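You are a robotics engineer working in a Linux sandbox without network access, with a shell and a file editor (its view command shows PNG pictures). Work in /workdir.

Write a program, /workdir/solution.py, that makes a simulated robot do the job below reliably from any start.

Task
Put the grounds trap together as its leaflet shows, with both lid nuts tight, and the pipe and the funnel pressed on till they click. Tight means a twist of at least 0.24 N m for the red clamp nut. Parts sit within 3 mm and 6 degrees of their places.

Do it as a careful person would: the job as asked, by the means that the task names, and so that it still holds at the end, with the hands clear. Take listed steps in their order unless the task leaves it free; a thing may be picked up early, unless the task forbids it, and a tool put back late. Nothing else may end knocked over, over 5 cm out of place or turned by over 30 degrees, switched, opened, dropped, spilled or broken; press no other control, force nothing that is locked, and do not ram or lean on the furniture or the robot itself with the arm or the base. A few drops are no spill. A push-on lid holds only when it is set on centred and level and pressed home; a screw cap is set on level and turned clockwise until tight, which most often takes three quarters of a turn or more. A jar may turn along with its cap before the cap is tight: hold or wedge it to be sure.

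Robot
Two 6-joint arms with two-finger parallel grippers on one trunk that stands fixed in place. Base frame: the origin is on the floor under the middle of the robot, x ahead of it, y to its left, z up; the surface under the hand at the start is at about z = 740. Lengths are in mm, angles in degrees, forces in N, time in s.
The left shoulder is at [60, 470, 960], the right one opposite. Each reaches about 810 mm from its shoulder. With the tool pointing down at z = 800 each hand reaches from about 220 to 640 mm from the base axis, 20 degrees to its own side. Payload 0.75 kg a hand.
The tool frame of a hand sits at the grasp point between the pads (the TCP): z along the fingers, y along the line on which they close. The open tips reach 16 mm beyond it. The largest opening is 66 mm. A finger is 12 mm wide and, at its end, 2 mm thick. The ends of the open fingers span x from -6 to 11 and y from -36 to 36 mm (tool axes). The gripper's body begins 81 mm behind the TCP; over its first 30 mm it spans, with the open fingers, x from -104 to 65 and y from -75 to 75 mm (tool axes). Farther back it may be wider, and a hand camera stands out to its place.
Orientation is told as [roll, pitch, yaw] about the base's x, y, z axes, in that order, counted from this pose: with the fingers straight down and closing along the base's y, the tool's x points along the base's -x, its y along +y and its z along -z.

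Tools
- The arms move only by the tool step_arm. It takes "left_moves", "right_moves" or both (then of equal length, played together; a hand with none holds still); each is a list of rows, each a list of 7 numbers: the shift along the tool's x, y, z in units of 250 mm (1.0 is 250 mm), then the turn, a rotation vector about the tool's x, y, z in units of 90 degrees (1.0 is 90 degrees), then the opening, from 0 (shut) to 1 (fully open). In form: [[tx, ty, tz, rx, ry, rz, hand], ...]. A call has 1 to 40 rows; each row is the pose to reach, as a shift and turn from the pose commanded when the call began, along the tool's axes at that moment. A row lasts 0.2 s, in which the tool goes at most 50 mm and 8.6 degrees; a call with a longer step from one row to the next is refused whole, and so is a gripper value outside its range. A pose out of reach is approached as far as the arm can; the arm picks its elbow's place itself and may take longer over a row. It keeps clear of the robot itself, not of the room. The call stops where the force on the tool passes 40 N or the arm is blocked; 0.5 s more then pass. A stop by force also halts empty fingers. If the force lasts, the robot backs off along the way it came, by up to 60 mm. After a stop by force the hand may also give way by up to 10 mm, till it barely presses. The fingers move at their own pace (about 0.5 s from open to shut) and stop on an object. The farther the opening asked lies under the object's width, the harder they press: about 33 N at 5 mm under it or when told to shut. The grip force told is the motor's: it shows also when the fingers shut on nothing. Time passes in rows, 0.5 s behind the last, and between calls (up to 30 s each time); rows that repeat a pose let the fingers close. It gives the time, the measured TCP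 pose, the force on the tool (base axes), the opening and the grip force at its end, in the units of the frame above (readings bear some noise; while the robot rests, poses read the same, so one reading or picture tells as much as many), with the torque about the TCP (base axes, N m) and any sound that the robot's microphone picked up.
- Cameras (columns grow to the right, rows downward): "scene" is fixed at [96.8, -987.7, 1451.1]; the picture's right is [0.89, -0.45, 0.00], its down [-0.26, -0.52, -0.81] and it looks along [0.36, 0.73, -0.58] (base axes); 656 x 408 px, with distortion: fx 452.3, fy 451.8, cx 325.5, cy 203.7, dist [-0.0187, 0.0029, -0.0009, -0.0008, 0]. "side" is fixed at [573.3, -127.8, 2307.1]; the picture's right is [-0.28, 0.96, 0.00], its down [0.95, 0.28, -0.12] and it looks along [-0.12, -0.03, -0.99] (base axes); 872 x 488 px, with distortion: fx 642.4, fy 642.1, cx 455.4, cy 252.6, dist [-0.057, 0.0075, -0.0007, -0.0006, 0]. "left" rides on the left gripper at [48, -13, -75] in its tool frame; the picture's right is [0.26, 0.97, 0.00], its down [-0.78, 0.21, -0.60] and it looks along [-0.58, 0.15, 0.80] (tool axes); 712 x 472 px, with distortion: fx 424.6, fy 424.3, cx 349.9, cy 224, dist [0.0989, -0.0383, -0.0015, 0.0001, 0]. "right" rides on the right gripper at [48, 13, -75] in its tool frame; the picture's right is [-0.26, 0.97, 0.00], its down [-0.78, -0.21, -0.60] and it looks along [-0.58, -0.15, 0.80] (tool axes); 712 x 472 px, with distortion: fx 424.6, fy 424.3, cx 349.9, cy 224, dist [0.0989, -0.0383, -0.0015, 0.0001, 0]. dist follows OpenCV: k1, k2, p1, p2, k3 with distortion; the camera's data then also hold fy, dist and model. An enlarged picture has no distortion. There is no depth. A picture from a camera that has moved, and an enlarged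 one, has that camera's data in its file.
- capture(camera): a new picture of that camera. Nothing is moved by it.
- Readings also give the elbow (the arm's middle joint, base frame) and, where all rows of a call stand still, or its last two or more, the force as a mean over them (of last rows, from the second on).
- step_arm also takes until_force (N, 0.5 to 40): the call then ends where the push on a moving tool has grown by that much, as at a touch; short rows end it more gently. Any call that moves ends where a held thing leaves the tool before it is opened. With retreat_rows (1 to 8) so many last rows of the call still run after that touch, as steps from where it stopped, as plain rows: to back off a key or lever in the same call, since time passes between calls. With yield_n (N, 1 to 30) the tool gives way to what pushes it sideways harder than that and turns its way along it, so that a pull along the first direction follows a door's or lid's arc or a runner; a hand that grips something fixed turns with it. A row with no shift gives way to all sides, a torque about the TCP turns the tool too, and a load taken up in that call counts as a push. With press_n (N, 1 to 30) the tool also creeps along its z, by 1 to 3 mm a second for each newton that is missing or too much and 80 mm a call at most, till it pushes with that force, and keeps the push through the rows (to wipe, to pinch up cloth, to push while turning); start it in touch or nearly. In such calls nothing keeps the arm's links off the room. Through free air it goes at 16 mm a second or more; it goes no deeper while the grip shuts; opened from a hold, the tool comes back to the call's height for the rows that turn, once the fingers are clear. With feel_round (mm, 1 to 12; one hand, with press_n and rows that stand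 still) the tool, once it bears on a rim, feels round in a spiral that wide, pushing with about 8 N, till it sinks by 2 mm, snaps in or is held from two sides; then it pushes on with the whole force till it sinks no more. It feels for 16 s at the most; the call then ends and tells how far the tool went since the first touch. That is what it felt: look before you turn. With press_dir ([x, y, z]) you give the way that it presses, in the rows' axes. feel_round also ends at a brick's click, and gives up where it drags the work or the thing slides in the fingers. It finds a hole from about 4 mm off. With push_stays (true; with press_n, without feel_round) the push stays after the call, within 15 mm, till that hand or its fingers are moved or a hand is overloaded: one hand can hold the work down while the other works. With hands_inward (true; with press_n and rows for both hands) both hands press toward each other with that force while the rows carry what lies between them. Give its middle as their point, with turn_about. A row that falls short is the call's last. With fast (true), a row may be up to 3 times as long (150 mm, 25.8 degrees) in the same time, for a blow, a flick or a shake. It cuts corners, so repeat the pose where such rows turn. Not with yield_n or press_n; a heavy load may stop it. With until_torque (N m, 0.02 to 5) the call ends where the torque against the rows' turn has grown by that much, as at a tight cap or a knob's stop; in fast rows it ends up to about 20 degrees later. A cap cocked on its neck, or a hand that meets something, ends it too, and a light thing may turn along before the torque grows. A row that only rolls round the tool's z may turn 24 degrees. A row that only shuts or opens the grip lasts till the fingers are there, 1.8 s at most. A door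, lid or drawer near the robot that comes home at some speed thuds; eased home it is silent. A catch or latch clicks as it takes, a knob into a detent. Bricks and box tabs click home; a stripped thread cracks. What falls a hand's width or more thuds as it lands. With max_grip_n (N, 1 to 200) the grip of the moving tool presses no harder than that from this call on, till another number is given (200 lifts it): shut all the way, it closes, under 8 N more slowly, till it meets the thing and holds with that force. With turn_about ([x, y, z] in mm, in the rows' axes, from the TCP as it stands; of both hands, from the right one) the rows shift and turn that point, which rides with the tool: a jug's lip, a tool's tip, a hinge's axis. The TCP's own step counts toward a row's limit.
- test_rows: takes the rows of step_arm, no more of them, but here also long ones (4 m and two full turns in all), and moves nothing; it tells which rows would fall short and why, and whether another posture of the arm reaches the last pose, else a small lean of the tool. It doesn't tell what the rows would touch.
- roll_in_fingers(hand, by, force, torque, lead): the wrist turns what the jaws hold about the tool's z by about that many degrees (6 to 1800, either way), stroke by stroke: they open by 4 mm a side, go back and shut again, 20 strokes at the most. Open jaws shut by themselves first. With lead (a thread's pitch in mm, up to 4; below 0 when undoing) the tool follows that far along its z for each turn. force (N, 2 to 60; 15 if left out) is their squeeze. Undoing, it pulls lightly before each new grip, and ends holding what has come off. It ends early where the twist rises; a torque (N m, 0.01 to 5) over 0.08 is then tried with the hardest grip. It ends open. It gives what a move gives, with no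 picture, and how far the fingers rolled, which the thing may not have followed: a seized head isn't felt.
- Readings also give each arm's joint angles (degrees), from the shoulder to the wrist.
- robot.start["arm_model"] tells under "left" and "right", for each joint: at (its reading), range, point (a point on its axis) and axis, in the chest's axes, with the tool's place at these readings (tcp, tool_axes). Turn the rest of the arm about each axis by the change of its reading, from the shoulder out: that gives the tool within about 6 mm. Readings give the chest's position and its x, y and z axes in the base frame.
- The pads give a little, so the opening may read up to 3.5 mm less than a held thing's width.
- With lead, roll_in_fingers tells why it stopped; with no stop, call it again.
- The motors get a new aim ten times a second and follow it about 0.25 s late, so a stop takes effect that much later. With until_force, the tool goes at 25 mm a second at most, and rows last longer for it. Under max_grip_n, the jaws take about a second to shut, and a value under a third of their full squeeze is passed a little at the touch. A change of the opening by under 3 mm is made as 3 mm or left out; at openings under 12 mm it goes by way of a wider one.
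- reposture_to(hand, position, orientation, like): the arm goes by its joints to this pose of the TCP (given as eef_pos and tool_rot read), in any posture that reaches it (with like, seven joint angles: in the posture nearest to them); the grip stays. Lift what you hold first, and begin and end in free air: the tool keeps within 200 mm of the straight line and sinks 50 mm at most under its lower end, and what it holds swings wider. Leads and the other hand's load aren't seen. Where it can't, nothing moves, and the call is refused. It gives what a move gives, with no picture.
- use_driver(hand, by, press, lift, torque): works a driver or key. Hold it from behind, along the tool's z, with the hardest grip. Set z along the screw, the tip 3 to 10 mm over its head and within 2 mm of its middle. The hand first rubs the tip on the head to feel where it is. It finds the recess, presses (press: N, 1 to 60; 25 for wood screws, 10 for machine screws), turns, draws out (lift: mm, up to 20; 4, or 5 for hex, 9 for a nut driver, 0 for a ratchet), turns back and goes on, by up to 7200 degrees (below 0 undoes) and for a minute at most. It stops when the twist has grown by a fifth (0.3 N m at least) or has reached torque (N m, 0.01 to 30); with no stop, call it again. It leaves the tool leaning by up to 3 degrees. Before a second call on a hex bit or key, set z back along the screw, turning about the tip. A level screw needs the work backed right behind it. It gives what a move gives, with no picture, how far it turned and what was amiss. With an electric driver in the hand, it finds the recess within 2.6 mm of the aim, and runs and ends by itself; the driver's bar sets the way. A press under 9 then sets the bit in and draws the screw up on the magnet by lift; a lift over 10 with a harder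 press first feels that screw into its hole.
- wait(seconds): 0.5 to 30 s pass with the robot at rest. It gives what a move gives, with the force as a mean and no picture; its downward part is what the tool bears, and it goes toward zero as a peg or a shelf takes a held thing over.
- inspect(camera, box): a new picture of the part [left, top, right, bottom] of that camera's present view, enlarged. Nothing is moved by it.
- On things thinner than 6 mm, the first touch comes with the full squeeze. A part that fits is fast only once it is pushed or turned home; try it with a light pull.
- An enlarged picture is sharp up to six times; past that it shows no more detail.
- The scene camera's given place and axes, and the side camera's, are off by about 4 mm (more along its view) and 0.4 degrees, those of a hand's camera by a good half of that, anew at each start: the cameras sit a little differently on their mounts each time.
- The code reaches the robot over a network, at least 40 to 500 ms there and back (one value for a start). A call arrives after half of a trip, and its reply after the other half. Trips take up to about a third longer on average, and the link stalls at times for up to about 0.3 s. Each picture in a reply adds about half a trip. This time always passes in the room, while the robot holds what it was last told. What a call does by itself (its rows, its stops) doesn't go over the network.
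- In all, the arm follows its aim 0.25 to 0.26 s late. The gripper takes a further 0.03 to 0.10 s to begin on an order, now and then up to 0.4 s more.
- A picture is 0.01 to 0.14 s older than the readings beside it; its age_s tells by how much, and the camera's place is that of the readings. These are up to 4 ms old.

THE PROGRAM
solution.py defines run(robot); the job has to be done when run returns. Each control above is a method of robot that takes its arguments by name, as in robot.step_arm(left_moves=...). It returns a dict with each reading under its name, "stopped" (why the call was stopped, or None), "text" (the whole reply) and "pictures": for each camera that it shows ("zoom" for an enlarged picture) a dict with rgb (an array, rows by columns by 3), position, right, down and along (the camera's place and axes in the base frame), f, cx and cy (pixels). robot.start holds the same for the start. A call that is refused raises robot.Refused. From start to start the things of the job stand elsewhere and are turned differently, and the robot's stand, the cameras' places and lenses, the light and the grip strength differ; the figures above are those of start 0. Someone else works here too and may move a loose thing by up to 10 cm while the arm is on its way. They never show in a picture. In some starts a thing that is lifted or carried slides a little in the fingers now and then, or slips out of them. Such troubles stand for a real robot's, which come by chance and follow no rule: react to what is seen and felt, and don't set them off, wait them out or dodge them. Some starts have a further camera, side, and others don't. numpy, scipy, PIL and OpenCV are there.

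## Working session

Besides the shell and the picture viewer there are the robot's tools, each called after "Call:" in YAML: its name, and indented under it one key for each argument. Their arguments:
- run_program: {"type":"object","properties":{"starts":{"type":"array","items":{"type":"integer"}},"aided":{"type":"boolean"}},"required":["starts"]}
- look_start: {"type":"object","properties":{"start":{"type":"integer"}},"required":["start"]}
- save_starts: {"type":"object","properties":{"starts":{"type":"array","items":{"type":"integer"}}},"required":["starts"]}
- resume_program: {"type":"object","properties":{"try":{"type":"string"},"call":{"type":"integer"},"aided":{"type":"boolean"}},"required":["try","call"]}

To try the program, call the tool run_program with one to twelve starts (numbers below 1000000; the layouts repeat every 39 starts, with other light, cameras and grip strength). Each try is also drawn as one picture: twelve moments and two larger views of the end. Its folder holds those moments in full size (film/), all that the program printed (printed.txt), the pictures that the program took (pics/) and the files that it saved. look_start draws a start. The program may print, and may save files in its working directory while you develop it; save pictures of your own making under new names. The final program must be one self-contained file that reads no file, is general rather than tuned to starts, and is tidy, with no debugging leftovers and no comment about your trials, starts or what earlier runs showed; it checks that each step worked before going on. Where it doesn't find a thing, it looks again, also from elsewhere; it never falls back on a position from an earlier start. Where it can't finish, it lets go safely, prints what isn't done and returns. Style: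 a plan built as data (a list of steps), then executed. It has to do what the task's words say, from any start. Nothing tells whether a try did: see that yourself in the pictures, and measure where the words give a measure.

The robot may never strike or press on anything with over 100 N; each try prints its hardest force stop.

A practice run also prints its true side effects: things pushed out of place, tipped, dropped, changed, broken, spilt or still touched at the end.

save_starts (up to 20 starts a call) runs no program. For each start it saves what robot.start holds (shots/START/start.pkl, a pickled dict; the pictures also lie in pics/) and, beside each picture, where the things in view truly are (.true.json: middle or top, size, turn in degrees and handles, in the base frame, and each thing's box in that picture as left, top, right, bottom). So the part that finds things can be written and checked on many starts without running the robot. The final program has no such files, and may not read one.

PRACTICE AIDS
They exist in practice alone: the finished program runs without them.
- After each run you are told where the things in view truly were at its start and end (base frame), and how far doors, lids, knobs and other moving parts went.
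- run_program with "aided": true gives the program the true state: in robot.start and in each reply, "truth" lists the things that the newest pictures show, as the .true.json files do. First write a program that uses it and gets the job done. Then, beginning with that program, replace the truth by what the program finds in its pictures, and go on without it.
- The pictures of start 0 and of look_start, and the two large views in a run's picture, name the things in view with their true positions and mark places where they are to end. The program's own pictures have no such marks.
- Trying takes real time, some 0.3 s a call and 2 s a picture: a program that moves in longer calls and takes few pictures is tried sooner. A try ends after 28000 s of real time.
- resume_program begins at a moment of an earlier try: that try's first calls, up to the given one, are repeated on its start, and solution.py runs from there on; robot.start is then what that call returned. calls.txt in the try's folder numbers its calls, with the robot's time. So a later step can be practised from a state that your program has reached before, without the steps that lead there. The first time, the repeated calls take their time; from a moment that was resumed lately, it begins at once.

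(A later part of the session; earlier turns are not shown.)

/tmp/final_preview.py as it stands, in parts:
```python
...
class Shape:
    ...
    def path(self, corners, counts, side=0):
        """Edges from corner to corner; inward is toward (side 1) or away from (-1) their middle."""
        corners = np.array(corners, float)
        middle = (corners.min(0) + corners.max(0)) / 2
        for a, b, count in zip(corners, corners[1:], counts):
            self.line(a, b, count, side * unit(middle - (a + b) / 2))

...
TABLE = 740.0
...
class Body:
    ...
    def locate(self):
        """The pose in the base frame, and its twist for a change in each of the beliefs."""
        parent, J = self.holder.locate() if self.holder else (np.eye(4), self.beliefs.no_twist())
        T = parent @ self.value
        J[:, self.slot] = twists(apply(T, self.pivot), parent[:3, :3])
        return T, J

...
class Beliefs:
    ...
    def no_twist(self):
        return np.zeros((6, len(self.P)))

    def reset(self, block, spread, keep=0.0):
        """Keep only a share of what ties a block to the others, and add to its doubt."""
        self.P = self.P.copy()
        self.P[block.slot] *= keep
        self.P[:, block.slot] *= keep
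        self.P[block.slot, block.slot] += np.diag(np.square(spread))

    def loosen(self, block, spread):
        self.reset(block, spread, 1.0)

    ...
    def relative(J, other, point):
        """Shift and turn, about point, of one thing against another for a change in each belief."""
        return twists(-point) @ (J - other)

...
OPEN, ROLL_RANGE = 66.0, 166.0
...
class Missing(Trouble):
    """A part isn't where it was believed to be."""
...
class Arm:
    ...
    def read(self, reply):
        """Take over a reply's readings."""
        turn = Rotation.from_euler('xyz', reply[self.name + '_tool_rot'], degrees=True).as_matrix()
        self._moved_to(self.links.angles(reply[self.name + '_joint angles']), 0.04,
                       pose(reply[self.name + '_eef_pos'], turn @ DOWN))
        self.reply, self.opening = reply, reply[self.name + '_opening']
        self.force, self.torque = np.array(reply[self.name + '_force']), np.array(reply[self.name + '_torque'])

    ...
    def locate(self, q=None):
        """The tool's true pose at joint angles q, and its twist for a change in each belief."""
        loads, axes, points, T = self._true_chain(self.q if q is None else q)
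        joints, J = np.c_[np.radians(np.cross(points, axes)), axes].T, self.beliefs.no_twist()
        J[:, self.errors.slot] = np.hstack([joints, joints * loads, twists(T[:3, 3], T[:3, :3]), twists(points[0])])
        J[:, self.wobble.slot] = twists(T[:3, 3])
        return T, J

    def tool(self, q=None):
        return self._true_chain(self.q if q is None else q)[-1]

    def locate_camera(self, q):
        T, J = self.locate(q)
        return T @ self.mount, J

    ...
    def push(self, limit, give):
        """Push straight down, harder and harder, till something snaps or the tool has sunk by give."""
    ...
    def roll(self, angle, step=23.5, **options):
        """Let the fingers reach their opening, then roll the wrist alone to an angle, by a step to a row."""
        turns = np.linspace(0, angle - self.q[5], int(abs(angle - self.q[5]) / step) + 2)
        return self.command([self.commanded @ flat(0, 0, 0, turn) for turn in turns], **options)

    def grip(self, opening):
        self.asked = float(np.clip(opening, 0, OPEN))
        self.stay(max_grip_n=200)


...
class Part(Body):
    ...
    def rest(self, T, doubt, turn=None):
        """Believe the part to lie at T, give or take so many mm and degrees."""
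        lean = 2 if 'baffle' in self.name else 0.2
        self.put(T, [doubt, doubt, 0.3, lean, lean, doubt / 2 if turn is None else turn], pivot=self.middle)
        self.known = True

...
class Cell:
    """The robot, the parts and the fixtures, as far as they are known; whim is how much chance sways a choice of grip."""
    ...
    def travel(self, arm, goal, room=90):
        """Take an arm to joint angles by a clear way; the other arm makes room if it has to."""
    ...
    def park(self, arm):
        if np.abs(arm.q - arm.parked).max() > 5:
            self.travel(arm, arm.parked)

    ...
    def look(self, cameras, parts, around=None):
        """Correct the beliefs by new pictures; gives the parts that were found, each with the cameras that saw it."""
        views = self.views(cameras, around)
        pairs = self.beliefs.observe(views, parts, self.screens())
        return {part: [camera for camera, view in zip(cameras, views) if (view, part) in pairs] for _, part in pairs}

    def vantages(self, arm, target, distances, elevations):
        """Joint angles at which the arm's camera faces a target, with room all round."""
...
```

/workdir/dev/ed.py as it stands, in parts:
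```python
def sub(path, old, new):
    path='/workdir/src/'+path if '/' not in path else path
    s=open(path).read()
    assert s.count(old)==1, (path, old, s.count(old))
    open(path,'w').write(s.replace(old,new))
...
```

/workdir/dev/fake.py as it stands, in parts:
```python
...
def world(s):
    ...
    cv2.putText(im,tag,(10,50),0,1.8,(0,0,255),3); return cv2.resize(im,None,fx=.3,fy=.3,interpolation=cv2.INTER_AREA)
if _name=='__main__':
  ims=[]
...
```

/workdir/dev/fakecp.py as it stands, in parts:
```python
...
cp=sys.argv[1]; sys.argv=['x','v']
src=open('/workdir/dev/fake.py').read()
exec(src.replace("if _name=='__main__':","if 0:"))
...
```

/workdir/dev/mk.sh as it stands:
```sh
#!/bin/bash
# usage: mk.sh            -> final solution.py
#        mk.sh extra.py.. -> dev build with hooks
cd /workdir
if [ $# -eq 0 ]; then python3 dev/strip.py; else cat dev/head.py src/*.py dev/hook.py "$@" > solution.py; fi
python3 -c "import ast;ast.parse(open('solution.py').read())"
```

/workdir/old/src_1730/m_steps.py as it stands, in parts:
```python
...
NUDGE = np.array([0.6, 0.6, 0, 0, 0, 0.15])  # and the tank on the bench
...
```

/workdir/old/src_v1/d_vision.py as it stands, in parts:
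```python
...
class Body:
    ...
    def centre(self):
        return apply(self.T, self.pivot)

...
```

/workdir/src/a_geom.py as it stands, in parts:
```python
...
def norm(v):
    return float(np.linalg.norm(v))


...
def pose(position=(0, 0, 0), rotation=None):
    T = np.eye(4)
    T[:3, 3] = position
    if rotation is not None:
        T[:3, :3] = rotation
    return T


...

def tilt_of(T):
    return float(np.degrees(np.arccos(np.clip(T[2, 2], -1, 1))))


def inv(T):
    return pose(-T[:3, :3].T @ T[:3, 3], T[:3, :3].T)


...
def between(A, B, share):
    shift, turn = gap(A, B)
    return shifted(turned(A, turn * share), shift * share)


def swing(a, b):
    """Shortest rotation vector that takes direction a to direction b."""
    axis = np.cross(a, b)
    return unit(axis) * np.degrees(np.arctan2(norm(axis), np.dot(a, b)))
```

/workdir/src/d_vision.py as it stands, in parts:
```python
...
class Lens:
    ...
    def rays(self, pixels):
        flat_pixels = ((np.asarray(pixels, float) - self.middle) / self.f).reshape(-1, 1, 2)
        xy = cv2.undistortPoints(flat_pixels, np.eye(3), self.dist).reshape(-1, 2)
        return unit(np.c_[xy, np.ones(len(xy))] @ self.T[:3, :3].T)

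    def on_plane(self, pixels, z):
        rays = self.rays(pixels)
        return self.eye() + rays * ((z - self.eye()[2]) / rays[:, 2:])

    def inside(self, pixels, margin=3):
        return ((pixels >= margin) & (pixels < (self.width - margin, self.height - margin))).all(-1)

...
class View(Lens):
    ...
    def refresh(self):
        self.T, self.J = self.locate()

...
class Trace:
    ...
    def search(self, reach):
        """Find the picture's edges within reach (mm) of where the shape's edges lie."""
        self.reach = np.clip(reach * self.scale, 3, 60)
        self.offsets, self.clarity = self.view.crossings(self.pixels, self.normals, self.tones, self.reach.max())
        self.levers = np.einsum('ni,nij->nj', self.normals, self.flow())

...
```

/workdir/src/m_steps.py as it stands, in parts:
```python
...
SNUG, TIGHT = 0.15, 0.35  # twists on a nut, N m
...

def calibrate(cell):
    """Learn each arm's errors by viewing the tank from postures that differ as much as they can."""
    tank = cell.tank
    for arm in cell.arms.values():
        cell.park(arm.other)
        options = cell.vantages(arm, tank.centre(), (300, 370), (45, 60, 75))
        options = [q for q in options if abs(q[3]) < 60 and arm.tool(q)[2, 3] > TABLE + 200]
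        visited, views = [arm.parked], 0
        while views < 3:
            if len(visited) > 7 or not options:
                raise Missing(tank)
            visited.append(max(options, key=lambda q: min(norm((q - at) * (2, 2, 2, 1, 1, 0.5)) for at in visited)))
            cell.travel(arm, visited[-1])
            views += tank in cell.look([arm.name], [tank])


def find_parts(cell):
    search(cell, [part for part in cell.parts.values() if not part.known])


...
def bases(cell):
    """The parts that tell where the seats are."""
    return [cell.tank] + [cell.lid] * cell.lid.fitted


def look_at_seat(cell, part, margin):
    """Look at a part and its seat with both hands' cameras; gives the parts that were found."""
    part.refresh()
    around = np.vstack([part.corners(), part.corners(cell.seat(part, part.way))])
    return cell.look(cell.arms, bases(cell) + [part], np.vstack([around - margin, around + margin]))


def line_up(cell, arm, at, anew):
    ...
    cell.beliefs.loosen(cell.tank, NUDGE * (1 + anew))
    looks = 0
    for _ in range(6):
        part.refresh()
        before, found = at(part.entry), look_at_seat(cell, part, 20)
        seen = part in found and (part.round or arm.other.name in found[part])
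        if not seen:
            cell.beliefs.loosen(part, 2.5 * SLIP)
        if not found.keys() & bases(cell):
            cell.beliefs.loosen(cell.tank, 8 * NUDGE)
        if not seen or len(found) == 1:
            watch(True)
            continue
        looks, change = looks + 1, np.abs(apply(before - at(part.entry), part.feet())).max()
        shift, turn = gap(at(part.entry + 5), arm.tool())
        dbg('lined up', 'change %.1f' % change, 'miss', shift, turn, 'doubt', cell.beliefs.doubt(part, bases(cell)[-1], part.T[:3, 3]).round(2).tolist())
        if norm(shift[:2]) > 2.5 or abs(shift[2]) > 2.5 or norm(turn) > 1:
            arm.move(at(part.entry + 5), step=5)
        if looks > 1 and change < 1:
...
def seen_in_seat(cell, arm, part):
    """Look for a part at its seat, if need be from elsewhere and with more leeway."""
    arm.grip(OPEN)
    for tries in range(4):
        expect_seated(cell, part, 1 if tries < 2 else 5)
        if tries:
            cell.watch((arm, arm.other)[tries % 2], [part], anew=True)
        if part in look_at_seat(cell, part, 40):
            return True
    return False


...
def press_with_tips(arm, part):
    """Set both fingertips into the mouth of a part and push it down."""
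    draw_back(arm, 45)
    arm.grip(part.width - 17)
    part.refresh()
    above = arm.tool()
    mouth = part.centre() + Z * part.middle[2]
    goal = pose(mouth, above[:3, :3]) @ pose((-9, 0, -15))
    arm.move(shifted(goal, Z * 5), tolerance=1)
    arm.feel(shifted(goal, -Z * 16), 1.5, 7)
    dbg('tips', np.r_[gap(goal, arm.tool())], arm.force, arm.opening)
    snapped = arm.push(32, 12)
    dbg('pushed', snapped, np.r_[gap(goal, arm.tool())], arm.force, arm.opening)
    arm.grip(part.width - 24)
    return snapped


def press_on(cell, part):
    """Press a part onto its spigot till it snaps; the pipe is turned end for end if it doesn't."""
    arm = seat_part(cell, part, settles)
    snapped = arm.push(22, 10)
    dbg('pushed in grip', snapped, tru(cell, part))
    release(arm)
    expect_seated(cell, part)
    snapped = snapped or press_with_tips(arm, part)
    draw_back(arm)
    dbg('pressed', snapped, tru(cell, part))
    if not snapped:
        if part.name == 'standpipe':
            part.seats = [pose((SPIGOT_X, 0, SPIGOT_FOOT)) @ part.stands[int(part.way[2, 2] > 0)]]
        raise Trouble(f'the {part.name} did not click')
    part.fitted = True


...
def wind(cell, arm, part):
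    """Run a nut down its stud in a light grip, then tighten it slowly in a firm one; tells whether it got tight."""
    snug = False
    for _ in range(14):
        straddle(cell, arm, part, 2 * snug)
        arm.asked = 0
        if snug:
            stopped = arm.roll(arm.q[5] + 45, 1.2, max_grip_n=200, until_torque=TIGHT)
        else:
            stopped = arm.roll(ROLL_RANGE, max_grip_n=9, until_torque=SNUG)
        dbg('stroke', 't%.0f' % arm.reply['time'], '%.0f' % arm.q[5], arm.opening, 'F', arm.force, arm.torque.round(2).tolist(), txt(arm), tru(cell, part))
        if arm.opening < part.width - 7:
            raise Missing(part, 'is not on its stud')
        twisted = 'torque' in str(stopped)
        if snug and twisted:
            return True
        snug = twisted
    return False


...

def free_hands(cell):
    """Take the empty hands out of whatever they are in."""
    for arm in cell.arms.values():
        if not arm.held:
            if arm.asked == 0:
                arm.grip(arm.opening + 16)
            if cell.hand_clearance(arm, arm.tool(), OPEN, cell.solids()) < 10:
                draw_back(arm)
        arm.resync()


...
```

```bash
cd /workdir && sed -n 36,52p src/d_vision.py && cat > /tmp/e1.py <<'EOF'
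import sys
sys.path.insert(0,'dev'); from ed import *
between('m_steps.py','def calibrate(cell):','def find_parts(cell):','''def viewpoints(cell, arm, part, distances):
    options = cell.vantages(arm, part.centre(), distances, (45, 60, 75))
    return [q for q in options if abs(q[3]) < 60 and arm.tool(q)[2, 3] > TABLE + 200]


def study(cell, arm, part, options):
    """View a part from three of the postures, which are to differ as much as they can."""
    cell.park(arm.other)
    visited, views = [arm.parked], 0
    while views < 3 and len(visited) <= min(len(options), 7):
        visited.append(max(options, key=lambda q: min(norm((q - at) * (2, 2, 2, 1, 1, 0.5)) for at in visited)))
        cell.travel(arm, visited[-1])
        views += part in cell.look([arm.name], [part])
    if views < min(len(options) // 2, 3):
        raise Missing(part)


def calibrate(cell):
    """Learn each arm's errors from views of the tank, and of the lid as well if the tank stands far off."""
    for arm in cell.arms.values():
        options = viewpoints(cell, arm, cell.tank, (300, 370))
        if len(options) < 7:
            search(cell, [cell.lid], doubt=30)
            study(cell, arm, cell.lid, viewpoints(cell, arm, cell.lid, (300, 370)))
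            options += viewpoints(cell, arm, cell.tank, range(440, 730, 70))
        study(cell, arm, cell.tank, options)


''')
sub('m_steps.py','''    return cell.look(cell.arms, bases(cell) + [part], np.vstack([around - margin, around + margin]))
''','''    found = cell.look(cell.arms, bases(cell) + [part], np.vstack([around - margin, around + margin]))
    if not found.keys() & bases(cell):
        cell.beliefs.loosen(cell.tank, 8 * NUDGE)
    return found
''')
sub('m_steps.py','''        if not found.keys() & bases(cell):
            cell.beliefs.loosen(cell.tank, 8 * NUDGE)
        if not seen or len(found) == 1:''','''        if not seen or len(found) == 1:''')
sub('m_steps.py','''        if part in look_at_seat(cell, part, 40):
            return True''','''        found = look_at_seat(cell, part, 40)
        if part in found and len(found) > 1:
            return True''')
sub('m_steps.py','arm.push(22, 10)','arm.push(34, 10)')
sub('m_steps.py','arm.grip(part.width - 17)','arm.grip(part.width - 20)')
sub('m_steps.py','pose((-9, 0, -15))','pose((-8, 0, -15))')
sub('m_steps.py','arm.roll(ROLL_RANGE, max_grip_n=9, until_torque=SNUG)','arm.roll(ROLL_RANGE, 9.5, max_grip_n=14, until_torque=SNUG)')
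sub('m_steps.py','''    free_hands(cell)
    if isinstance(trouble, Missing):''','''    free_hands(cell)
    cell.beliefs.loosen(cell.tank, 3 * NUDGE)
    if isinstance(trouble, Missing):''')
between('a_geom.py','def tilt_of(T):','def inv(T):','')
s=open('src/a_geom.py').read(); i=s.index('\n\ndef swing(a, b):'); open('src/a_geom.py','w').write(s[:i])
EOF
cat dev/ed.py; timeout 60 python3 /tmp/e1.py; tail -5 src/a_geom.py; sed -n 50,60p src/a_geom.py; git diff 2>/dev/null | head -1; grep -n "def calibrate" -A14 src/m_steps.py
```

```text
    def project(self, points):
        return self.pixels(apply(inv(self.T), points))

    def rays(self, pixels):
        flat_pixels = ((np.asarray(pixels, float) - self.middle) / self.f).reshape(-1, 1, 2)
        xy = cv2.undistortPoints(flat_pixels, np.eye(3), self.dist).reshape(-1, 2)
        return unit(np.c_[xy, np.ones(len(xy))] @ self.T[:3, :3].T)

    def on_plane(self, pixels, z):
        rays = self.rays(pixels)
        return self.eye() + rays * ((z - self.eye()[2]) / rays[:, 2:])

    def inside(self, pixels, margin=3):
        return ((pixels >= margin) & (pixels < (self.width - margin, self.height - margin))).all(-1)

    def shows(self, pixels):
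        return self.inside(pixels)
def sub(path, old, new):
    path='/workdir/src/'+path if '/' not in path else path
    s=open(path).read()
    assert s.count(old)==1, (path, old, s.count(old))
    open(path,'w').write(s.replace(old,new))
def between(path, a, b, new):
    """replace from the start of a up to (not including) b"""
    path='/workdir/src/'+path
    s=open(path).read(); assert s.count(a)==1,(a,s.count(a)); i=s.index(a); j=s.index(b,i+1) if b else len(s)
    open(path,'w').write(s[:i]+new+s[j:])


def between(A, B, share):
    shift, turn = gap(A, B)
    return shifted(turned(A, turn * share), shift * share)
    return pose((x, y, z), rot(Z * yaw))


def yaw_of(T):
    return float(np.degrees(np.arctan2(T[1, 0], T[0, 0])))


def inv(T):
    return pose(-T[:3, :3].T @ T[:3, 3], T[:3, :3].T)


34:def calibrate(cell):
35-    """Learn each arm's errors from views of the tank, and of the lid as well if the tank stands far off."""
36-    for arm in cell.arms.values():
37-        options = viewpoints(cell, arm, cell.tank, (300, 370))
38-        if len(options) < 7:
39-            search(cell, [cell.lid], doubt=30)
40-            study(cell, arm, cell.lid, viewpoints(cell, arm, cell.lid, (300, 370)))
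41-            options += viewpoints(cell, arm, cell.tank, range(440, 730, 70))
42-        study(cell, arm, cell.tank, options)
43-
44-
45-def find_parts(cell):
46-    search(cell, [part for part in cell.parts.values() if not part.known])
47-
48-
```

```bash
cd /workdir && python3 - <<'EOF'
import sys
sys.path.insert(0,'dev'); from ed import *
between('d_vision.py','    def on_plane(self, pixels, z):','    def inside(self','')
EOF
grep -n "\.rays(" src/*.py | cut -c1-140; cat > /tmp/cal.py <<'EOF'
import sys
_name='x'
src=open('/workdir/dev/fake.py').read().replace("if _name=='__main__':","if False:")
exec(src)
def look(self,cams,parts,around=None):
    arm=self.arms[cams[0]]; part=parts[0]
    b=self.beliefs; part.refresh()
    b.reset(arm.wobble,arm.wobble.spread)
    T,J=arm.locate_camera(arm.q)
    G=b.relative(part.J,J,part.centre())
    d=norm(T[:3,3]-part.centre())/330
    Rm=np.diag(np.r_[[0.3*d,0.3*d,0.8*d*d],[0.1*d]*3]**2)
    K=b.P@G.T@np.linalg.inv(G@b.P@G.T+Rm)
    b.P=b.P-K@G@b.P
    SEEN.append(arm.name[0]+part.name[0]+'%.0f'%(d*330))
    return {part:cams}
Cell.look=look
def search(cell,parts,near=None,doubt=8):
    for p in parts: p.rest(p.T,doubt,4)
for s in [int(a) for a in sys.argv[1:]]:
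    CELL=cell=world(s); tank=cell.tank; SEEN=[]
    for p in cell.parts.values():
        if p is not tank: p.known=False
    cell.fixtures=cell.fixtures[:1]
    tank.rest(tank.T,30,4)
    out=[]
    calibrate(cell)
    for arm in cell.arms.values():
        d=[]
        for x,y in ((480,140),(420,400),(270,170)):
            t=np.array([x,y*arm.side,TABLE])
            o=cell.vantages(arm,t,(400,440),(75,85))
            if len(o):
                q=min(o,key=lambda q:norm((q-arm.parked)*(1,1,1,1,1,.3)))
                G=cell.beliefs.relative(arm.locate(q)[1],cell.beliefs.no_twist(),t)[:3]
                d.append(np.sqrt(np.trace(G@cell.beliefs.P@G.T)))
        out.append(np.round(d,1))
    print(s,tank.T[:2,3].round(),*out,*SEEN,flush=True)
EOF
timeout 550 python3 /tmp/cal.py $(seq 0 38)
```

```text
0 [ 491. -190.] [3.5 4.1 4.1] [3.  2.9 2.9] lt300 lt370 lt300 rt370 rt300 rt300
1 [ 479. -122.] [3.5 3.9 4. ] [3.  2.9 2.8] lt300 lt370 lt370 rt370 rt370 rt300
2 [438.  85.] [2.9 2.9 2.9] [2.9 3.2 3.1] lt370 lt370 lt300 rt370 rt370 rt370
3 [548. 100.] [2.8 2.8 2.8] [3.4 3.9 3.9] lt300 lt370 lt300 rt300 rt370 rt300
4 [420. 141.] [2.9 2.8 2.7] [3.  3.4 3.4] lt300 lt300 lt300 rt370 rt370 rt300
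5 [ 517. -166.] [3.6 4.2 4.2] [3.  2.9 2.9] lt300 lt370 lt370 rt300 rt370 rt300
6 [472. -83.] [2.7 3.1 3. ] [2.7 2.8 2.7] lt300 lt370 lt370 rt300 rt300 rt300
7 [479. -88.] [2.7 3.1 3. ] [2.8 2.9 2.8] lt300 lt370 lt300 rt370 rt300 rt300
8 [607. 292.] [3.  2.9 3. ] [2.6 2.7 2.6] lt370 lt300 lt300 rl370 rl300 rl370 rt650 rt720 rt650
9 [456.  85.] [2.8 2.9 2.8] [2.8 3.2 3.1] lt370 lt300 lt300 rt300 rt370 rt370
10 [491. 184.] [3.  2.9 2.9] [3.5 4.1 4. ] lt370 lt300 lt300 rt300 rt370 rt300
11 [520. 240.] [2.7 2.7 2.7] [2.3 2.5 2.4] lt300 lt370 lt300 rl370 rl300 rl370 rt300 rt650 rt510
12 [444.  78.] [2.9 3.  2.9] [2.9 3.2 3.1] lt370 lt370 lt300 rt370 rt370 rt370
13 [ 474. -121.] [3.5 3.9 4. ] [3.  2.9 2.9] lt300 lt370 lt370 rt370 rt300 rt300
14 [579. 255.] [2.9 2.9 2.9] [2.6 2.7 2.5] lt370 lt370 lt370 rl370 rl370 rl370 rt720 rt650 rt720
15 [433.  92.] [2.8 2.8 2.7] [2.8 3.1 3. ] lt370 lt300 lt370 rt300 rt370 rt370
16 [478. 276.] [2.9 2.7 2.6] [3.1 3.5 3.5] lt370 lt370 lt300 rl370 rl300 rl370 rt370 rt580 rt300
17 [443. -53.] [3.8 4.2 4.2] [2.9 2.9 2.8] lt300 lt300 lt370 rt300 rt300 rt300
18 [ 459. -102.] [3.1 3.5 3.4] [2.8 2.9 2.8] lt300 lt370 lt370 rt370 rt300 rt300
19 [519. -68.] [3.7 4.  4.1] [3.3 3.4 3.3] lt370 lt370 lt370 rt370 rt300 rt370
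20 [513. 125.] [2.9 2.9 2.8] [3.7 4.1 4.2] lt370 lt370 lt370 rt300 rt370 rt300
21 [479. 196.] [3.1 2.9 2.9] [3.5 4.1 4. ] lt370 lt300 lt300 rt300 rt370 rt300
22 [ 465. -112.] [2.7 3.1 3.1] [2.8 2.8 2.8] lt370 lt300 lt370 rt370 rt300 rt300
23 [478. 183.] [3.1 2.9 2.9] [3.5 4.  4. ] lt370 lt300 lt300 rt300 rt370 rt300
24 [ 539. -112.] [3.1 3.6 3.6] [2.7 2.8 2.8] lt300 lt370 lt300 rt370 rt300 rt370
25 [469. 168.] [2.9 2.8 2.7] [4.  4.6 4.6] lt370 lt370 lt300 rt300 rt370 rt370
26 [ 501. -148.] [4.1 4.5 4.6] [2.9 2.8 2.8] lt300 lt370 lt370 rt300 rt370 rt370
27 [466. -63.] [3.7 4.  4. ] [3.1 3.  2.9] lt370 lt370 lt370 rt300 rt300 rt300
28 [429.  82.] [3.  2.9 2.8] [4.  4.3 4.4] lt370 lt300 lt370 rt370 rt300 rt370
29 [571. 124.] [2.9 3.  3.1] [3.9 4.5 4.5] lt370 lt370 lt370 rt300 rt370 rt370
30 [ 507. -109.] [3.4 3.9 3.9] [3. 3. 3.] lt300 lt370 lt300 rt370 rt370 rt370
31 [520.  52.] [3.2 3.4 3.4] [3.2 3.5 3.6] lt370 lt370 lt300 rt370 rt370 rt370
32 [448. 166.] [3.  2.8 2.7] [3.3 3.8 3.8] lt370 lt370 lt370 rt300 rt370 rt370
33 [431. -79.] [4.  4.3 4.4] [3.  2.9 2.9] lt370 lt300 lt370 rt370 rt300 rt370
34 [404. 119.] [3.  2.8 2.7] [2.9 3.3 3.3] lt300 lt300 lt300 rt370 rt370 rt370
35 [575. 114.] [4.  4.2 4.4] [4.1 4.5 4.6] lt300 lt300 lt300 rt300 rt370 rt370
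36 [503. -53.] [2.9 3.2 3.1] [2.9 3.1 3.1] lt370 lt370 lt300 rt370 rt300 rt370
37 [449. -26.] [3.2 3.6 3.6] [2.9 2.9 2.9] lt370 lt300 lt370 rt370 rt300 rt370
38 [516.  13.] [3.1 3.4 3.3] [3.1 3.5 3.4] lt370 lt300 lt370 rt300 rt370 rt300
```

```bash
cd /workdir && python3 - <<'EOF'
import sys
sys.path.insert(0,'dev'); from ed import *
between('d_vision.py','    def rays(self, pixels):','    def inside(self','')
EOF
dev/mk.sh && cp solution.py /tmp/final_try.py && dev/mk.sh /dev/null && timeout 200 python3 dev/fake.py 14 && cp -r src old/src_2200
```

```text
unused in settles {'cell'}
unused def run
lines 2584 longest 131
14 ok rows 1943 calls 183 pics 65 takes 11 (clear 3) slides 3 arms 22 take cpu 72 [347.  99.] -125  maxcost 28
```

Call:
run_program:
  starts: [92,86,56]
  aided: true

```text
start 92: the program ran to its end; ended at 1335 s after 568 calls; force stops 0; side effects: none; picture: runs/038_start92/film.png
truly, at the start (base frame, mm): grounds trap tank middle [579.0, 255.0, 813.0], turned 169.0 degrees; white baffle middle [470.0, 397.0, 811.0], turned -90.0 degrees; orange baffle middle [470.0, 453.0, 811.0], turned -90.0 degrees; strainer basket middle [531.0, 578.0, 780.0], turned -84.0 degrees; trap lid middle [396.0, -166.0, 758.0], turned 8.0 degrees; white standpipe middle [313.0, 470.0, 759.0], turned -147.0 degrees; red clamp nut middle [480.0, 84.0, 748.0], turned -153.0 degrees; red clamp nut middle [541.0, 2.0, 748.0], turned 26.0 degrees; blue inlet funnel middle [242.0, 118.0, 765.0], turned -118.0 degrees; trap leaflet middle [764.0, -112.0, 873.0], turned -91.0 degrees
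truly, at the end (base frame, mm): grounds trap tank middle [330.0, 107.0, 813.0], turned -117.0 degrees; white baffle middle [337.0, 120.0, 806.0], turned -116.0 degrees; orange baffle middle [308.0, 62.0, 807.0], turned -117.0 degrees; strainer basket middle [366.0, 179.0, 820.0], turned -117.0 degrees; trap lid middle [330.0, 106.0, 888.0], turned -116.0 degrees; white standpipe middle [286.0, 19.0, 819.0], turned 114.0 degrees; red clamp nut middle [400.0, 247.0, 883.0], turned 109.0 degrees; red clamp nut middle [260.0, -32.0, 883.0], turned -117.0 degrees; blue inlet funnel middle [368.0, 182.0, 900.0], turned 155.0 degrees
truly, parts that move: brown mailer left inner wall turns from 90 (shut) to 0 (open) degrees: 0 at the start, 0 to 0 on the way, 0 at the end; brown mailer left wall top turns from 90 (shut) to 0 (open) degrees: 0 at the start, 0 to 0 on the way, 0 at the end; brown mailer left back ear turns from 90 (shut) to 0 (open) degrees: 0 at the start, 0 to 0 on the way, 0 at the end; brown mailer left outer wall turns from 90 (shut) to 0 (open) degrees: -0 at the start, -0 to -0 on the way, -0 at the end
the standpipe did not click
the standpipe is not where it was
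the standpipe did not click
The grounds trap is put together.

start 86: the program ran to its end; ended at 1248 s after 445 calls; force stops 4, the hardest at 58 N; side effects: none; picture: runs/038_start86/film.png
truly, at the start (base frame, mm): grounds trap tank middle [607.0, 292.0, 813.0], turned 174.0 degrees; white baffle middle [520.0, 447.0, 811.0], turned -90.0 degrees; orange baffle middle [520.0, 503.0, 811.0], turned -90.0 degrees; strainer basket middle [512.0, 615.0, 780.0], turned -101.0 degrees; trap lid middle [437.0, -149.0, 758.0], turned 87.0 degrees; white standpipe middle [238.0, 162.0, 759.0], turned -19.0 degrees; red clamp nut middle [289.0, -35.0, 748.0], turned 89.0 degrees; red clamp nut middle [352.0, 230.0, 748.0], turned -152.0 degrees; blue inlet funnel middle [317.0, 378.0, 765.0], turned 80.0 degrees; trap leaflet middle [670.0, -95.0, 873.0], turned -88.0 degrees
truly, at the end (base frame, mm): grounds trap tank middle [332.0, 72.0, 813.0], turned 90.0 degrees; white baffle middle [332.0, 57.0, 806.0], turned -90.0 degrees; orange baffle middle [333.0, 122.0, 807.0], turned -90.0 degrees; strainer basket middle [513.0, 614.0, 780.0], turned 78.0 degrees; trap lid middle [396.0, -347.0, 758.0], turned 178.0 degrees; white standpipe middle [333.0, 171.0, 819.0], turned -90.0 degrees; red clamp nut middle [533.0, -254.0, 757.0], turned 150.0 degrees; red clamp nut middle [353.0, 458.0, 748.0], turned -122.0 degrees; blue inlet funnel middle [317.0, 378.0, 765.0], turned 80.0 degrees
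truly, parts that move: brown mailer left inner wall turns from 90 (shut) to 0 (open) degrees: 0 at the start, 0 to 0 on the way, 0 at the end; brown mailer left wall top turns from 90 (shut) to 0 (open) degrees: 0 at the start, 0 to 0 on the way, 0 at the end; brown mailer left outer wall turns from 90 (shut) to 0 (open) degrees: -0 at the start, -0 to -0 on the way, -0 at the end; brown mailer left back ear turns from 90 (shut) to 0 (open) degrees: 0 at the start, 0 to 0 on the way, 0 at the end; brown mailer left front ear turns from 90 (shut) to 0 (open) degrees: -0 at the start, -0 to -0 on the way, -0 at the end
the right arm was stopped: stopped in row 4 (right hand): the force on the tool passed its limit at 46 N (the readings are from after the stop); the commanded pose is now the measured one
the right arm was stopped: stopped in row 24 (right hand): the force on the tool passed its limit at 58 N (the readings are from after the stop); the commanded pose is now the measured one
the white baffle is not where it was
the tank is not where it was
the tank is not where it was
the tank is not where it was
the right arm was stopped: stopped in row 18 (right hand): the force on the tool passed its limit at 40 N (the readings are from after the stop); the commanded pose is now the measured one
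the tank is not where it was
the tank is not where it was
Not done: set the basket in; put the lid on; tighten the first nut; tighten the second nut; press the funnel on; take the hands away

start 56: the program ran to its end; ended at 485 s after 145 calls; force stops 0; side effects: none; picture: runs/038_start56/film.png
truly, at the start (base frame, mm): grounds trap tank middle [443.0, -53.0, 813.0], turned -88.0 degrees; white baffle middle [470.0, 147.0, 811.0], turned -90.0 degrees; orange baffle middle [470.0, 203.0, 811.0], turned -90.0 degrees; strainer basket middle [525.0, 292.0, 780.0], turned -93.0 degrees; trap lid middle [422.0, -478.0, 758.0], turned 74.0 degrees; white standpipe middle [338.0, 216.0, 759.0], turned -167.0 degrees; red clamp nut middle [241.0, -100.0, 748.0], turned 100.0 degrees; red clamp nut middle [315.0, -99.0, 748.0], turned 165.0 degrees; blue inlet funnel middle [246.0, 154.0, 765.0], turned -18.0 degrees
truly, at the end (base frame, mm): grounds trap tank middle [366.0, -38.0, 813.0], turned -53.0 degrees; white baffle middle [470.0, 147.0, 811.0], turned -90.0 degrees; orange baffle middle [470.0, 203.0, 811.0], turned -90.0 degrees; strainer basket middle [525.0, 292.0, 780.0], turned -93.0 degrees; trap lid middle [422.0, -478.0, 758.0], turned 74.0 degrees; white standpipe middle [338.0, 216.0, 759.0], turned -167.0 degrees; red clamp nut middle [226.0, -163.0, 748.0], turned 101.0 degrees; red clamp nut middle [252.0, -238.0, 748.0], turned -45.0 degrees; blue inlet funnel middle [227.0, 237.0, 765.0], turned -18.0 degrees
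truly, parts that move: brown mailer left inner wall turns from 90 (shut) to 0 (open) degrees: 0 at the start, 0 to 0 on the way, 0 at the end; brown mailer left wall top turns from 90 (shut) to 0 (open) degrees: 0 at the start, 0 to 0 on the way, 0 at the end
the first nut lies in the way of the tank
the first nut lies in the way of the tank
the first nut lies in the way of the tank
the second nut lies in the way of the tank
the second nut lies in the way of the tank
the second nut lies in the way of the tank
Not done: bring the tank within reach; press the standpipe on; slide the white baffle in; slide the orange baffle in; set the basket in; put the lid on; tighten the first nut; tighten the second nut; press the funnel on; take the hands away
```

```bash
cd /workdir; cut -c1-200 runs/038_start86/dbg.txt | grep -v -e '  try ' -e straddle | head -120
```

```text
[0] == checkpoint step (<function find_tank at 0x7fb890424540>, None) t=0 pics 0
[9] == checkpoint step (<function calibrate at 0x7fb890424720>, None) t=28 pics 2
[12] look 0.3s tank 0.63(2596) d2.5/1.4
[15] look 0.3s tank 0.60(2416) d1.5/0.2
[18] look 0.2s tank 0.70(2469) d0.5/0.1
[25] look 0.3s lid 0.88(1237) d4.7/0.5
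[27] look 0.2s lid 0.90(1366) d1.2/0.1
[30] look 0.2s lid 0.90(1488) d1.2/0.1
[33] look 0.3s tank 0.66(2936) d25.3/2.5
[37] look 0.1s tank 0.56(3364) d0.2/0.1
[41] look 0.1s tank 0.53(3271) d0.6/0.1
[41] == checkpoint step (<function find_parts at 0x7fb8904247c0>, None) t=118 pics 12
[81] == checkpoint step (<function bring_tank at 0x7fb8904244a0>, None) t=199 pics 34
[81] chart [604.2 294.4] 175 stay inf best 91.0 goal [393.9  98.4] 50 (array([570.9, 229.8]), '160')
[81] stopover lid [ 434.4 -148.6  757.9] (array([ 435. , -255. ,  757.9]), array([0., 0., 1.]))
[83] look 0.3s lid 0.85(827) d0.8/0.0
[86] grasp lid right 7 0 miss [ 0.1  0.3 -2.3  0.1 -0.  -0.2] open 11.9 cost 3.0
[90] put down True [-1.4 -1.  -2.3 -0.3  0.3  0.3] F [-1.6 -0.7  1. ]
[93] stopover standpipe [236.4 163.4 759.5] (array([260., 305., 775.]), array([ 0., -0., -1.]))
[95] look 0.2s standp 0.63(276) d1.4/0.1
[98] grasp standpipe left 12 47 miss [ 0.7 -0.1 -0.4 -0.1 -0.   0.1] open 37.4 cost 14.6
[102] put down False [ 0.5 -0.3 -1.9  0.1 -0.1  0.2] F [-1.3  0.7  1.8]
[104] stopover first nut [286.  -35.5 747.7] (array([ 275. , -140. ,  747.7]), array([0., 0., 1.]))
[107] look 0.2s first  0.59(191) d1.5/0.0
[110] grasp first nut right 0 23 miss [ 0.9 -0.7 -0.8 -0.1 -0.1  0. ] open 31.8 cost 4.1
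[115] put down True [ 0.1 -0.4 -0.4  0.   0.1  0. ] F [ 0.5 -0.3  0. ]
[118] stopover second nut [349.1 231.4 747.7] (array([350. , 460. , 747.7]), array([0., 0., 1.]))
[121] look 0.2s second 0.61(195) d0.8/0.0
[127] grasp second nut left 0 12 miss [-1.2  1.1 -0.4  0.1  0.   0.2] open 32.9 cost 4.5
[131] put down True [-0.8  0.8  0.4  0.   0.   0.2] F [-2.  -0.1  4.9]
[138] look 0.2s tank 0.65(309) d0.3/0.1
[142] slid tank left [-75. -84. 112.] [ 2.8 10.6  0. ] 19 miss [ 1.4  3.1 -4.6  0.2 -0.  -0.1] F [ 6.8 10.7 -0.2] 2.8
[147] look 0.4s tank 0.56(2913) d2.3/0.4
[147] chart [573.5 234.7] 159 stay inf best 38.8 goal [318.9  98. ] 90 (array([454.1, 160.5]), '144')
[149] look 0.3s tank 0.66(1502) d0.1/0.1
[153] slid tank left [ 17.  84. 112.] [5.5 9.5 0. ] 31 miss [18.7 17.6 -2.2  0.4 -0.5  1.8] F [17.2 10.5  0.2] 3.1
[158] look 0.5s tank 0.60(3013) d9.3/1.3
[158] chart [470.9 169.3] 145 stay inf best 35.4 goal [318.9  98. ] 90 (array([379.3,  81.4]), '122')
[160] look 0.2s tank 0.61(1162) d0.4/0.1
[164] slid tank left [-45.  84. 112.] [ 0. 11.  0.] 31 miss [ 2.1  0.2 -0.7  0.2 -0.3 -1.3] F [14.6  2.6 -3.6] 4.9
[169] look 0.5s tank 0.63(3048) d18.0/11.7
[169] chart [396.5  71.1] 110 stay 47.7 best 32.4 goal [318.9  98. ] 90 (array([318.8,  77.5]), '89')
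[172] look 0.3s tank 0.63(1850) d0.3/0.3
[176] slid tank right [-45.  84. 112.] [ 2.8 10.6  0. ] 22 miss [ 2.1 -3.5  1.7 -0.7  0.2 -1.7] F [  8.9 -16.7   6.5] 3.1
[181] look 0.4s tank 0.63(3007) d7.9/2.8
[181] chart [324.7  65.8] 87 stay 31.9 best 30.9 goal [318.9  98. ] 90 None
[181] stopover first nut [ 275.  -140.4  747.7] (array([ 500. , -115. ,  747.7]), array([0., 0., 1.]))
[184] look 0.2s first  0.63(169) d0.9/0.0
[185] TROUBLE Trouble('the right arm was stopped: stopped in row 4 (right hand): the force on the tool passed its limit at 46 N (the readings are from after the stop); the commanded pose is now the me
[186] chart [324.6  65.8] 87 stay 31.9 best 30.9 goal [318.9  98. ] 90 None
[186] stopover first nut [ 275.9 -140.3  747.7] (array([ 500. , -115. ,  747.7]), array([0., 0., 1.]))
[188] look 0.3s first  0.68(170) d0.3/0.0
[191] grasp first nut right 4 21 miss [ 0.1  0.4 -0.1 -0.   0.  -0.3] open 32.9 cost 10.6
[193] TROUBLE Trouble('the right arm was stopped: stopped in row 24 (right hand): the force on the tool passed its limit at 58 N (the readings are from after the stop); the commanded pose is now the m
[194] chart [324.6  65.8] 87 stay 48.9 best 48.0 goal [318.9  98. ] 90 None
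[194] == checkpoint step (<function press_on at 0x7fb8904251c0>, 'standpipe') t=550 pics 48
[196] look 0.2s standp 0.53(390) d0.8/0.0
[200] grasp standpipe left 9 1 miss [ 0.8  0.1  0.1 -0.1  0.   0.3] open 37.8 cost 4.3
[201] == checkpoint holding standpipe t=577 pics 49
[206] look 0.8s tank 0.50(343),0.70(313) d8.8/2.9 | standp 0.59(239),0.41(68) d0.5/0.3
[206] lined up change 6.5 miss [-1.2 -7.1  3.3] [-0.2  0.5 -3.1] doubt [0.25, 0.36, 0.34, 0.22, 0.2, 0.64]
[209] look 0.3s tank 0.51(367),0.67(342) d0.1/0.1 | standp 0.58(247),0.72(94) d0.2/0.1
[209] lined up change 0.2 miss [0.  0.3 0. ] [ 0.1 -0.  -0.1] doubt [0.19, 0.28, 0.26, 0.17, 0.15, 0.64]
[214] aimed [-0.1 -0.9  0.  -0.2  0.3 -0.1]
[215] lowered standpipe [ 0.2 -0.1 -0.4  0.1  0.1 -0. ] F [-0.1  1.2  1.3] TRUE [98. -1. 80.] yaw 179.0 tilt 1.0
[221] pushed in grip True TRUE [99. -1. 79.] yaw -180.0 tilt 0.0
[225] pressed True TRUE [99. -1. 79.] yaw -180.0 tilt 0.0
[225] == checkpoint step (<function set_in at 0x7fb890425080>, 'white baffle') t=617 pics 53
[228] look 0.2s white  0.00(719) d0.0/0.0
[228] TROUBLE Missing('the white baffle is not where it was') 
[233] look 0.3s white  0.86(749) d0.8/0.1
[237] grasp white baffle left 0 1 miss [ 0.8  0.3  0.3 -0.2 -0.1 -0.2] open 12.2 cost 4.2
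[238] == checkpoint holding white baffle t=650 pics 57
[243] look 1.0s tank 0.58(831),0.57(2095) d0.5/0.0 | white  0.68(99),0.85(530) d1.7/0.7
[243] lined up change 1.5 miss [ 2.  -0.6  4. ] [0.4 0.4 0.1] doubt [0.26, 0.27, 0.43, 0.13, 0.14, 0.15]
[246] look 0.3s tank 0.54(790),0.58(1969) d0.1/0.0 | white  0.65(117),0.82(518) d0.3/0.1
[246] lined up change 0.2 miss [ 1.7  0.4 -1.3] [0.2 0.1 0.1] doubt [0.2, 0.21, 0.35, 0.1, 0.1, 0.11]
[248] aimed [ 0.9 -0.8  0.2  0.6  0.5 -0. ]
[251] lowered white baffle [ 1.4 -0.7  0.2 -0.2 -0.2 -0. ] F [-1.3 -0.6  1.2] TRUE [-16.   0.  67.] yaw 179.0 tilt 0.0
[257] look 0.5s tank 0.56(923),0.50(1730) d0.2/0.0 | white  0.84(145),0.74(281) d0.7/0.5
[257] confirm white baffle [ 0.1 -0.3 -0.2] [ 0.2  0.5 -0.2] TRUE [-15.   0.  66.] yaw 179.0 tilt 0.0
[257] == checkpoint step (<function set_in at 0x7fb890425080>, 'orange baffle') t=692 pics 63
[260] look 0.2s orange 0.76(594) d1.4/0.3
[266] grasp orange baffle left 0 1 miss [-0.4  0.  -0.2  0.1 -0.1 -0.2] open 12.2 cost 6.7
[267] == checkpoint holding orange baffle t=720 pics 64
[272] look 0.8s tank 0.61(889),0.59(1389) d0.4/0.1 | orange 0.74(84),0.81(520) d1.6/1.0
[272] lined up change 1.9 miss [ 1.1 -0.2  3. ] [ 0.4  0.8 -0.1] doubt [0.29, 0.3, 0.37, 0.16, 0.14, 0.2]
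[275] look 0.2s tank 0.59(881),0.59(1374) d0.1/0.0 | orange 0.78(84),0.79(495) d0.1/0.0
[275] lined up change 0.1 miss [ 1.   0.5 -1.1] [0.1 0.3 0.1] doubt [0.22, 0.23, 0.3, 0.12, 0.11, 0.15]
[279] aimed [ 0.9 -1.1  0.3  0.5  0.3  0.1]
[282] lowered orange baffle [ 0.9 -0.  -1.2 -0.3 -0.3 -0. ] F [-1.4  1.3  6.4] TRUE [50. -1. 67.] yaw 179.0 tilt 0.0
[288] look 0.5s tank 0.58(1007),0.57(1189) d0.2/0.0 | orange 0.70(204),0.88(270) d0.5/0.5
[288] confirm orange baffle [ 0.   0.1 -0.5] [0.  0.4 0.2] TRUE [50. -1. 67.] yaw -180.0 tilt 0.0
[288] == checkpoint step (<function set_in at 0x7fb890425080>, 'basket') t=763 pics 70
[290] look 0.3s basket 0.80(716) d0.7/0.1
[294] grasp basket left 0 0 miss [ 1.4 -0.2  0.1 -0.1 -0.1 -0. ] open 12.2 cost 4.7
[295] == checkpoint holding basket t=779 pics 71
[302] look 0.7s tank 0.00(0),0.00(1634) d0.0/0.0 | basket 0.87(82),0.66(780) d1.6/0.4
[305] look 0.6s tank 0.00(0),0.00(1420) d0.1/0.0 | basket 0.86(75),0.42(792) d0.6/0.1
[308] look 0.5s tank 0.00(0),0.00(1605) d0.0/0.0 | basket 0.88(75),0.63(764) d0.3/0.1
[311] look 0.5s tank 0.00(0),0.00(1438) d0.0/0.0 | basket 0.90(75),0.42(797) d0.1/0.1
[314] look 0.4s tank 0.00(0),0.00(1626) d0.0/0.0 | basket 0.87(75),0.68(756) d0.1/0.0
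[317] look 0.5s tank 0.00(0),0.00(1439) d0.0/0.0 | basket 0.89(75),0.45(803) d0.1/0.0
[318] TROUBLE Missing('the tank is not where it was') 
[321] == checkpoint holding basket t=844 pics 84
[326] look 0.8s tank 0.00(0),0.00(1625) d0.0/0.0 | basket 0.91(74),0.69(749) d0.2/0.2
[329] look 0.5s tank 0.00(0),0.00(1440) d0.0/0.0 | basket 0.88(74),0.00(809) d0.0/0.0
[332] look 0.9s tank 0.00(0),0.00(1616) d0.0/0.0 | basket 0.89(74),0.70(763) d0.3/0.1
[335] look 0.6s tank 0.00(0),0.00(1455) d0.0/0.0 | basket 0.90(74),0.42(806) d0.2/0.1
[338] look 0.5s tank 0.00(0),0.00(1616) d0.0/0.0 | basket 0.90(74),0.70(764) d0.2/0.1
[341] look 0.6s tank 0.00(0),0.00(1459) d0.0/0.0 | basket 0.90(74),0.44(790) d0.1/0.0
[342] TROUBLE Missing('the tank is not where it was') 
[345] == checkpoint holding basket t=929 pics 97
[350] look 0.6s tank 0.00(0),0.00(1627) d0.0/0.0 | basket 0.90(74),0.68(769) d0.9/0.3
[353] look 0.4s tank 0.00(0),0.00(1486) d0.0/0.0 | basket 0.93(74),0.45(793) d0.3/0.1
[356] look 0.4s tank 0.00(0),0.00(1607) d0.0/0.0 | basket 0.78(74),0.65(768) d0.3/0.1
[359] look 0.4s tank 0.00(0),0.00(1489) d0.0/0.0 | basket 0.91(65),0.46(794) d0.2/0.1
[362] look 0.5s tank 0.00(0),0.00(1616) d0.0/0.0 | basket 0.90(65),0.62(748) d0.1/0.1
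[365] look 0.4s tank 0.00(0),0.00(1473) d0.0/0.0 | basket 0.90(65),0.44(781) d0.2/0.1
[366] TROUBLE Missing('the tank is not where it was') 
```

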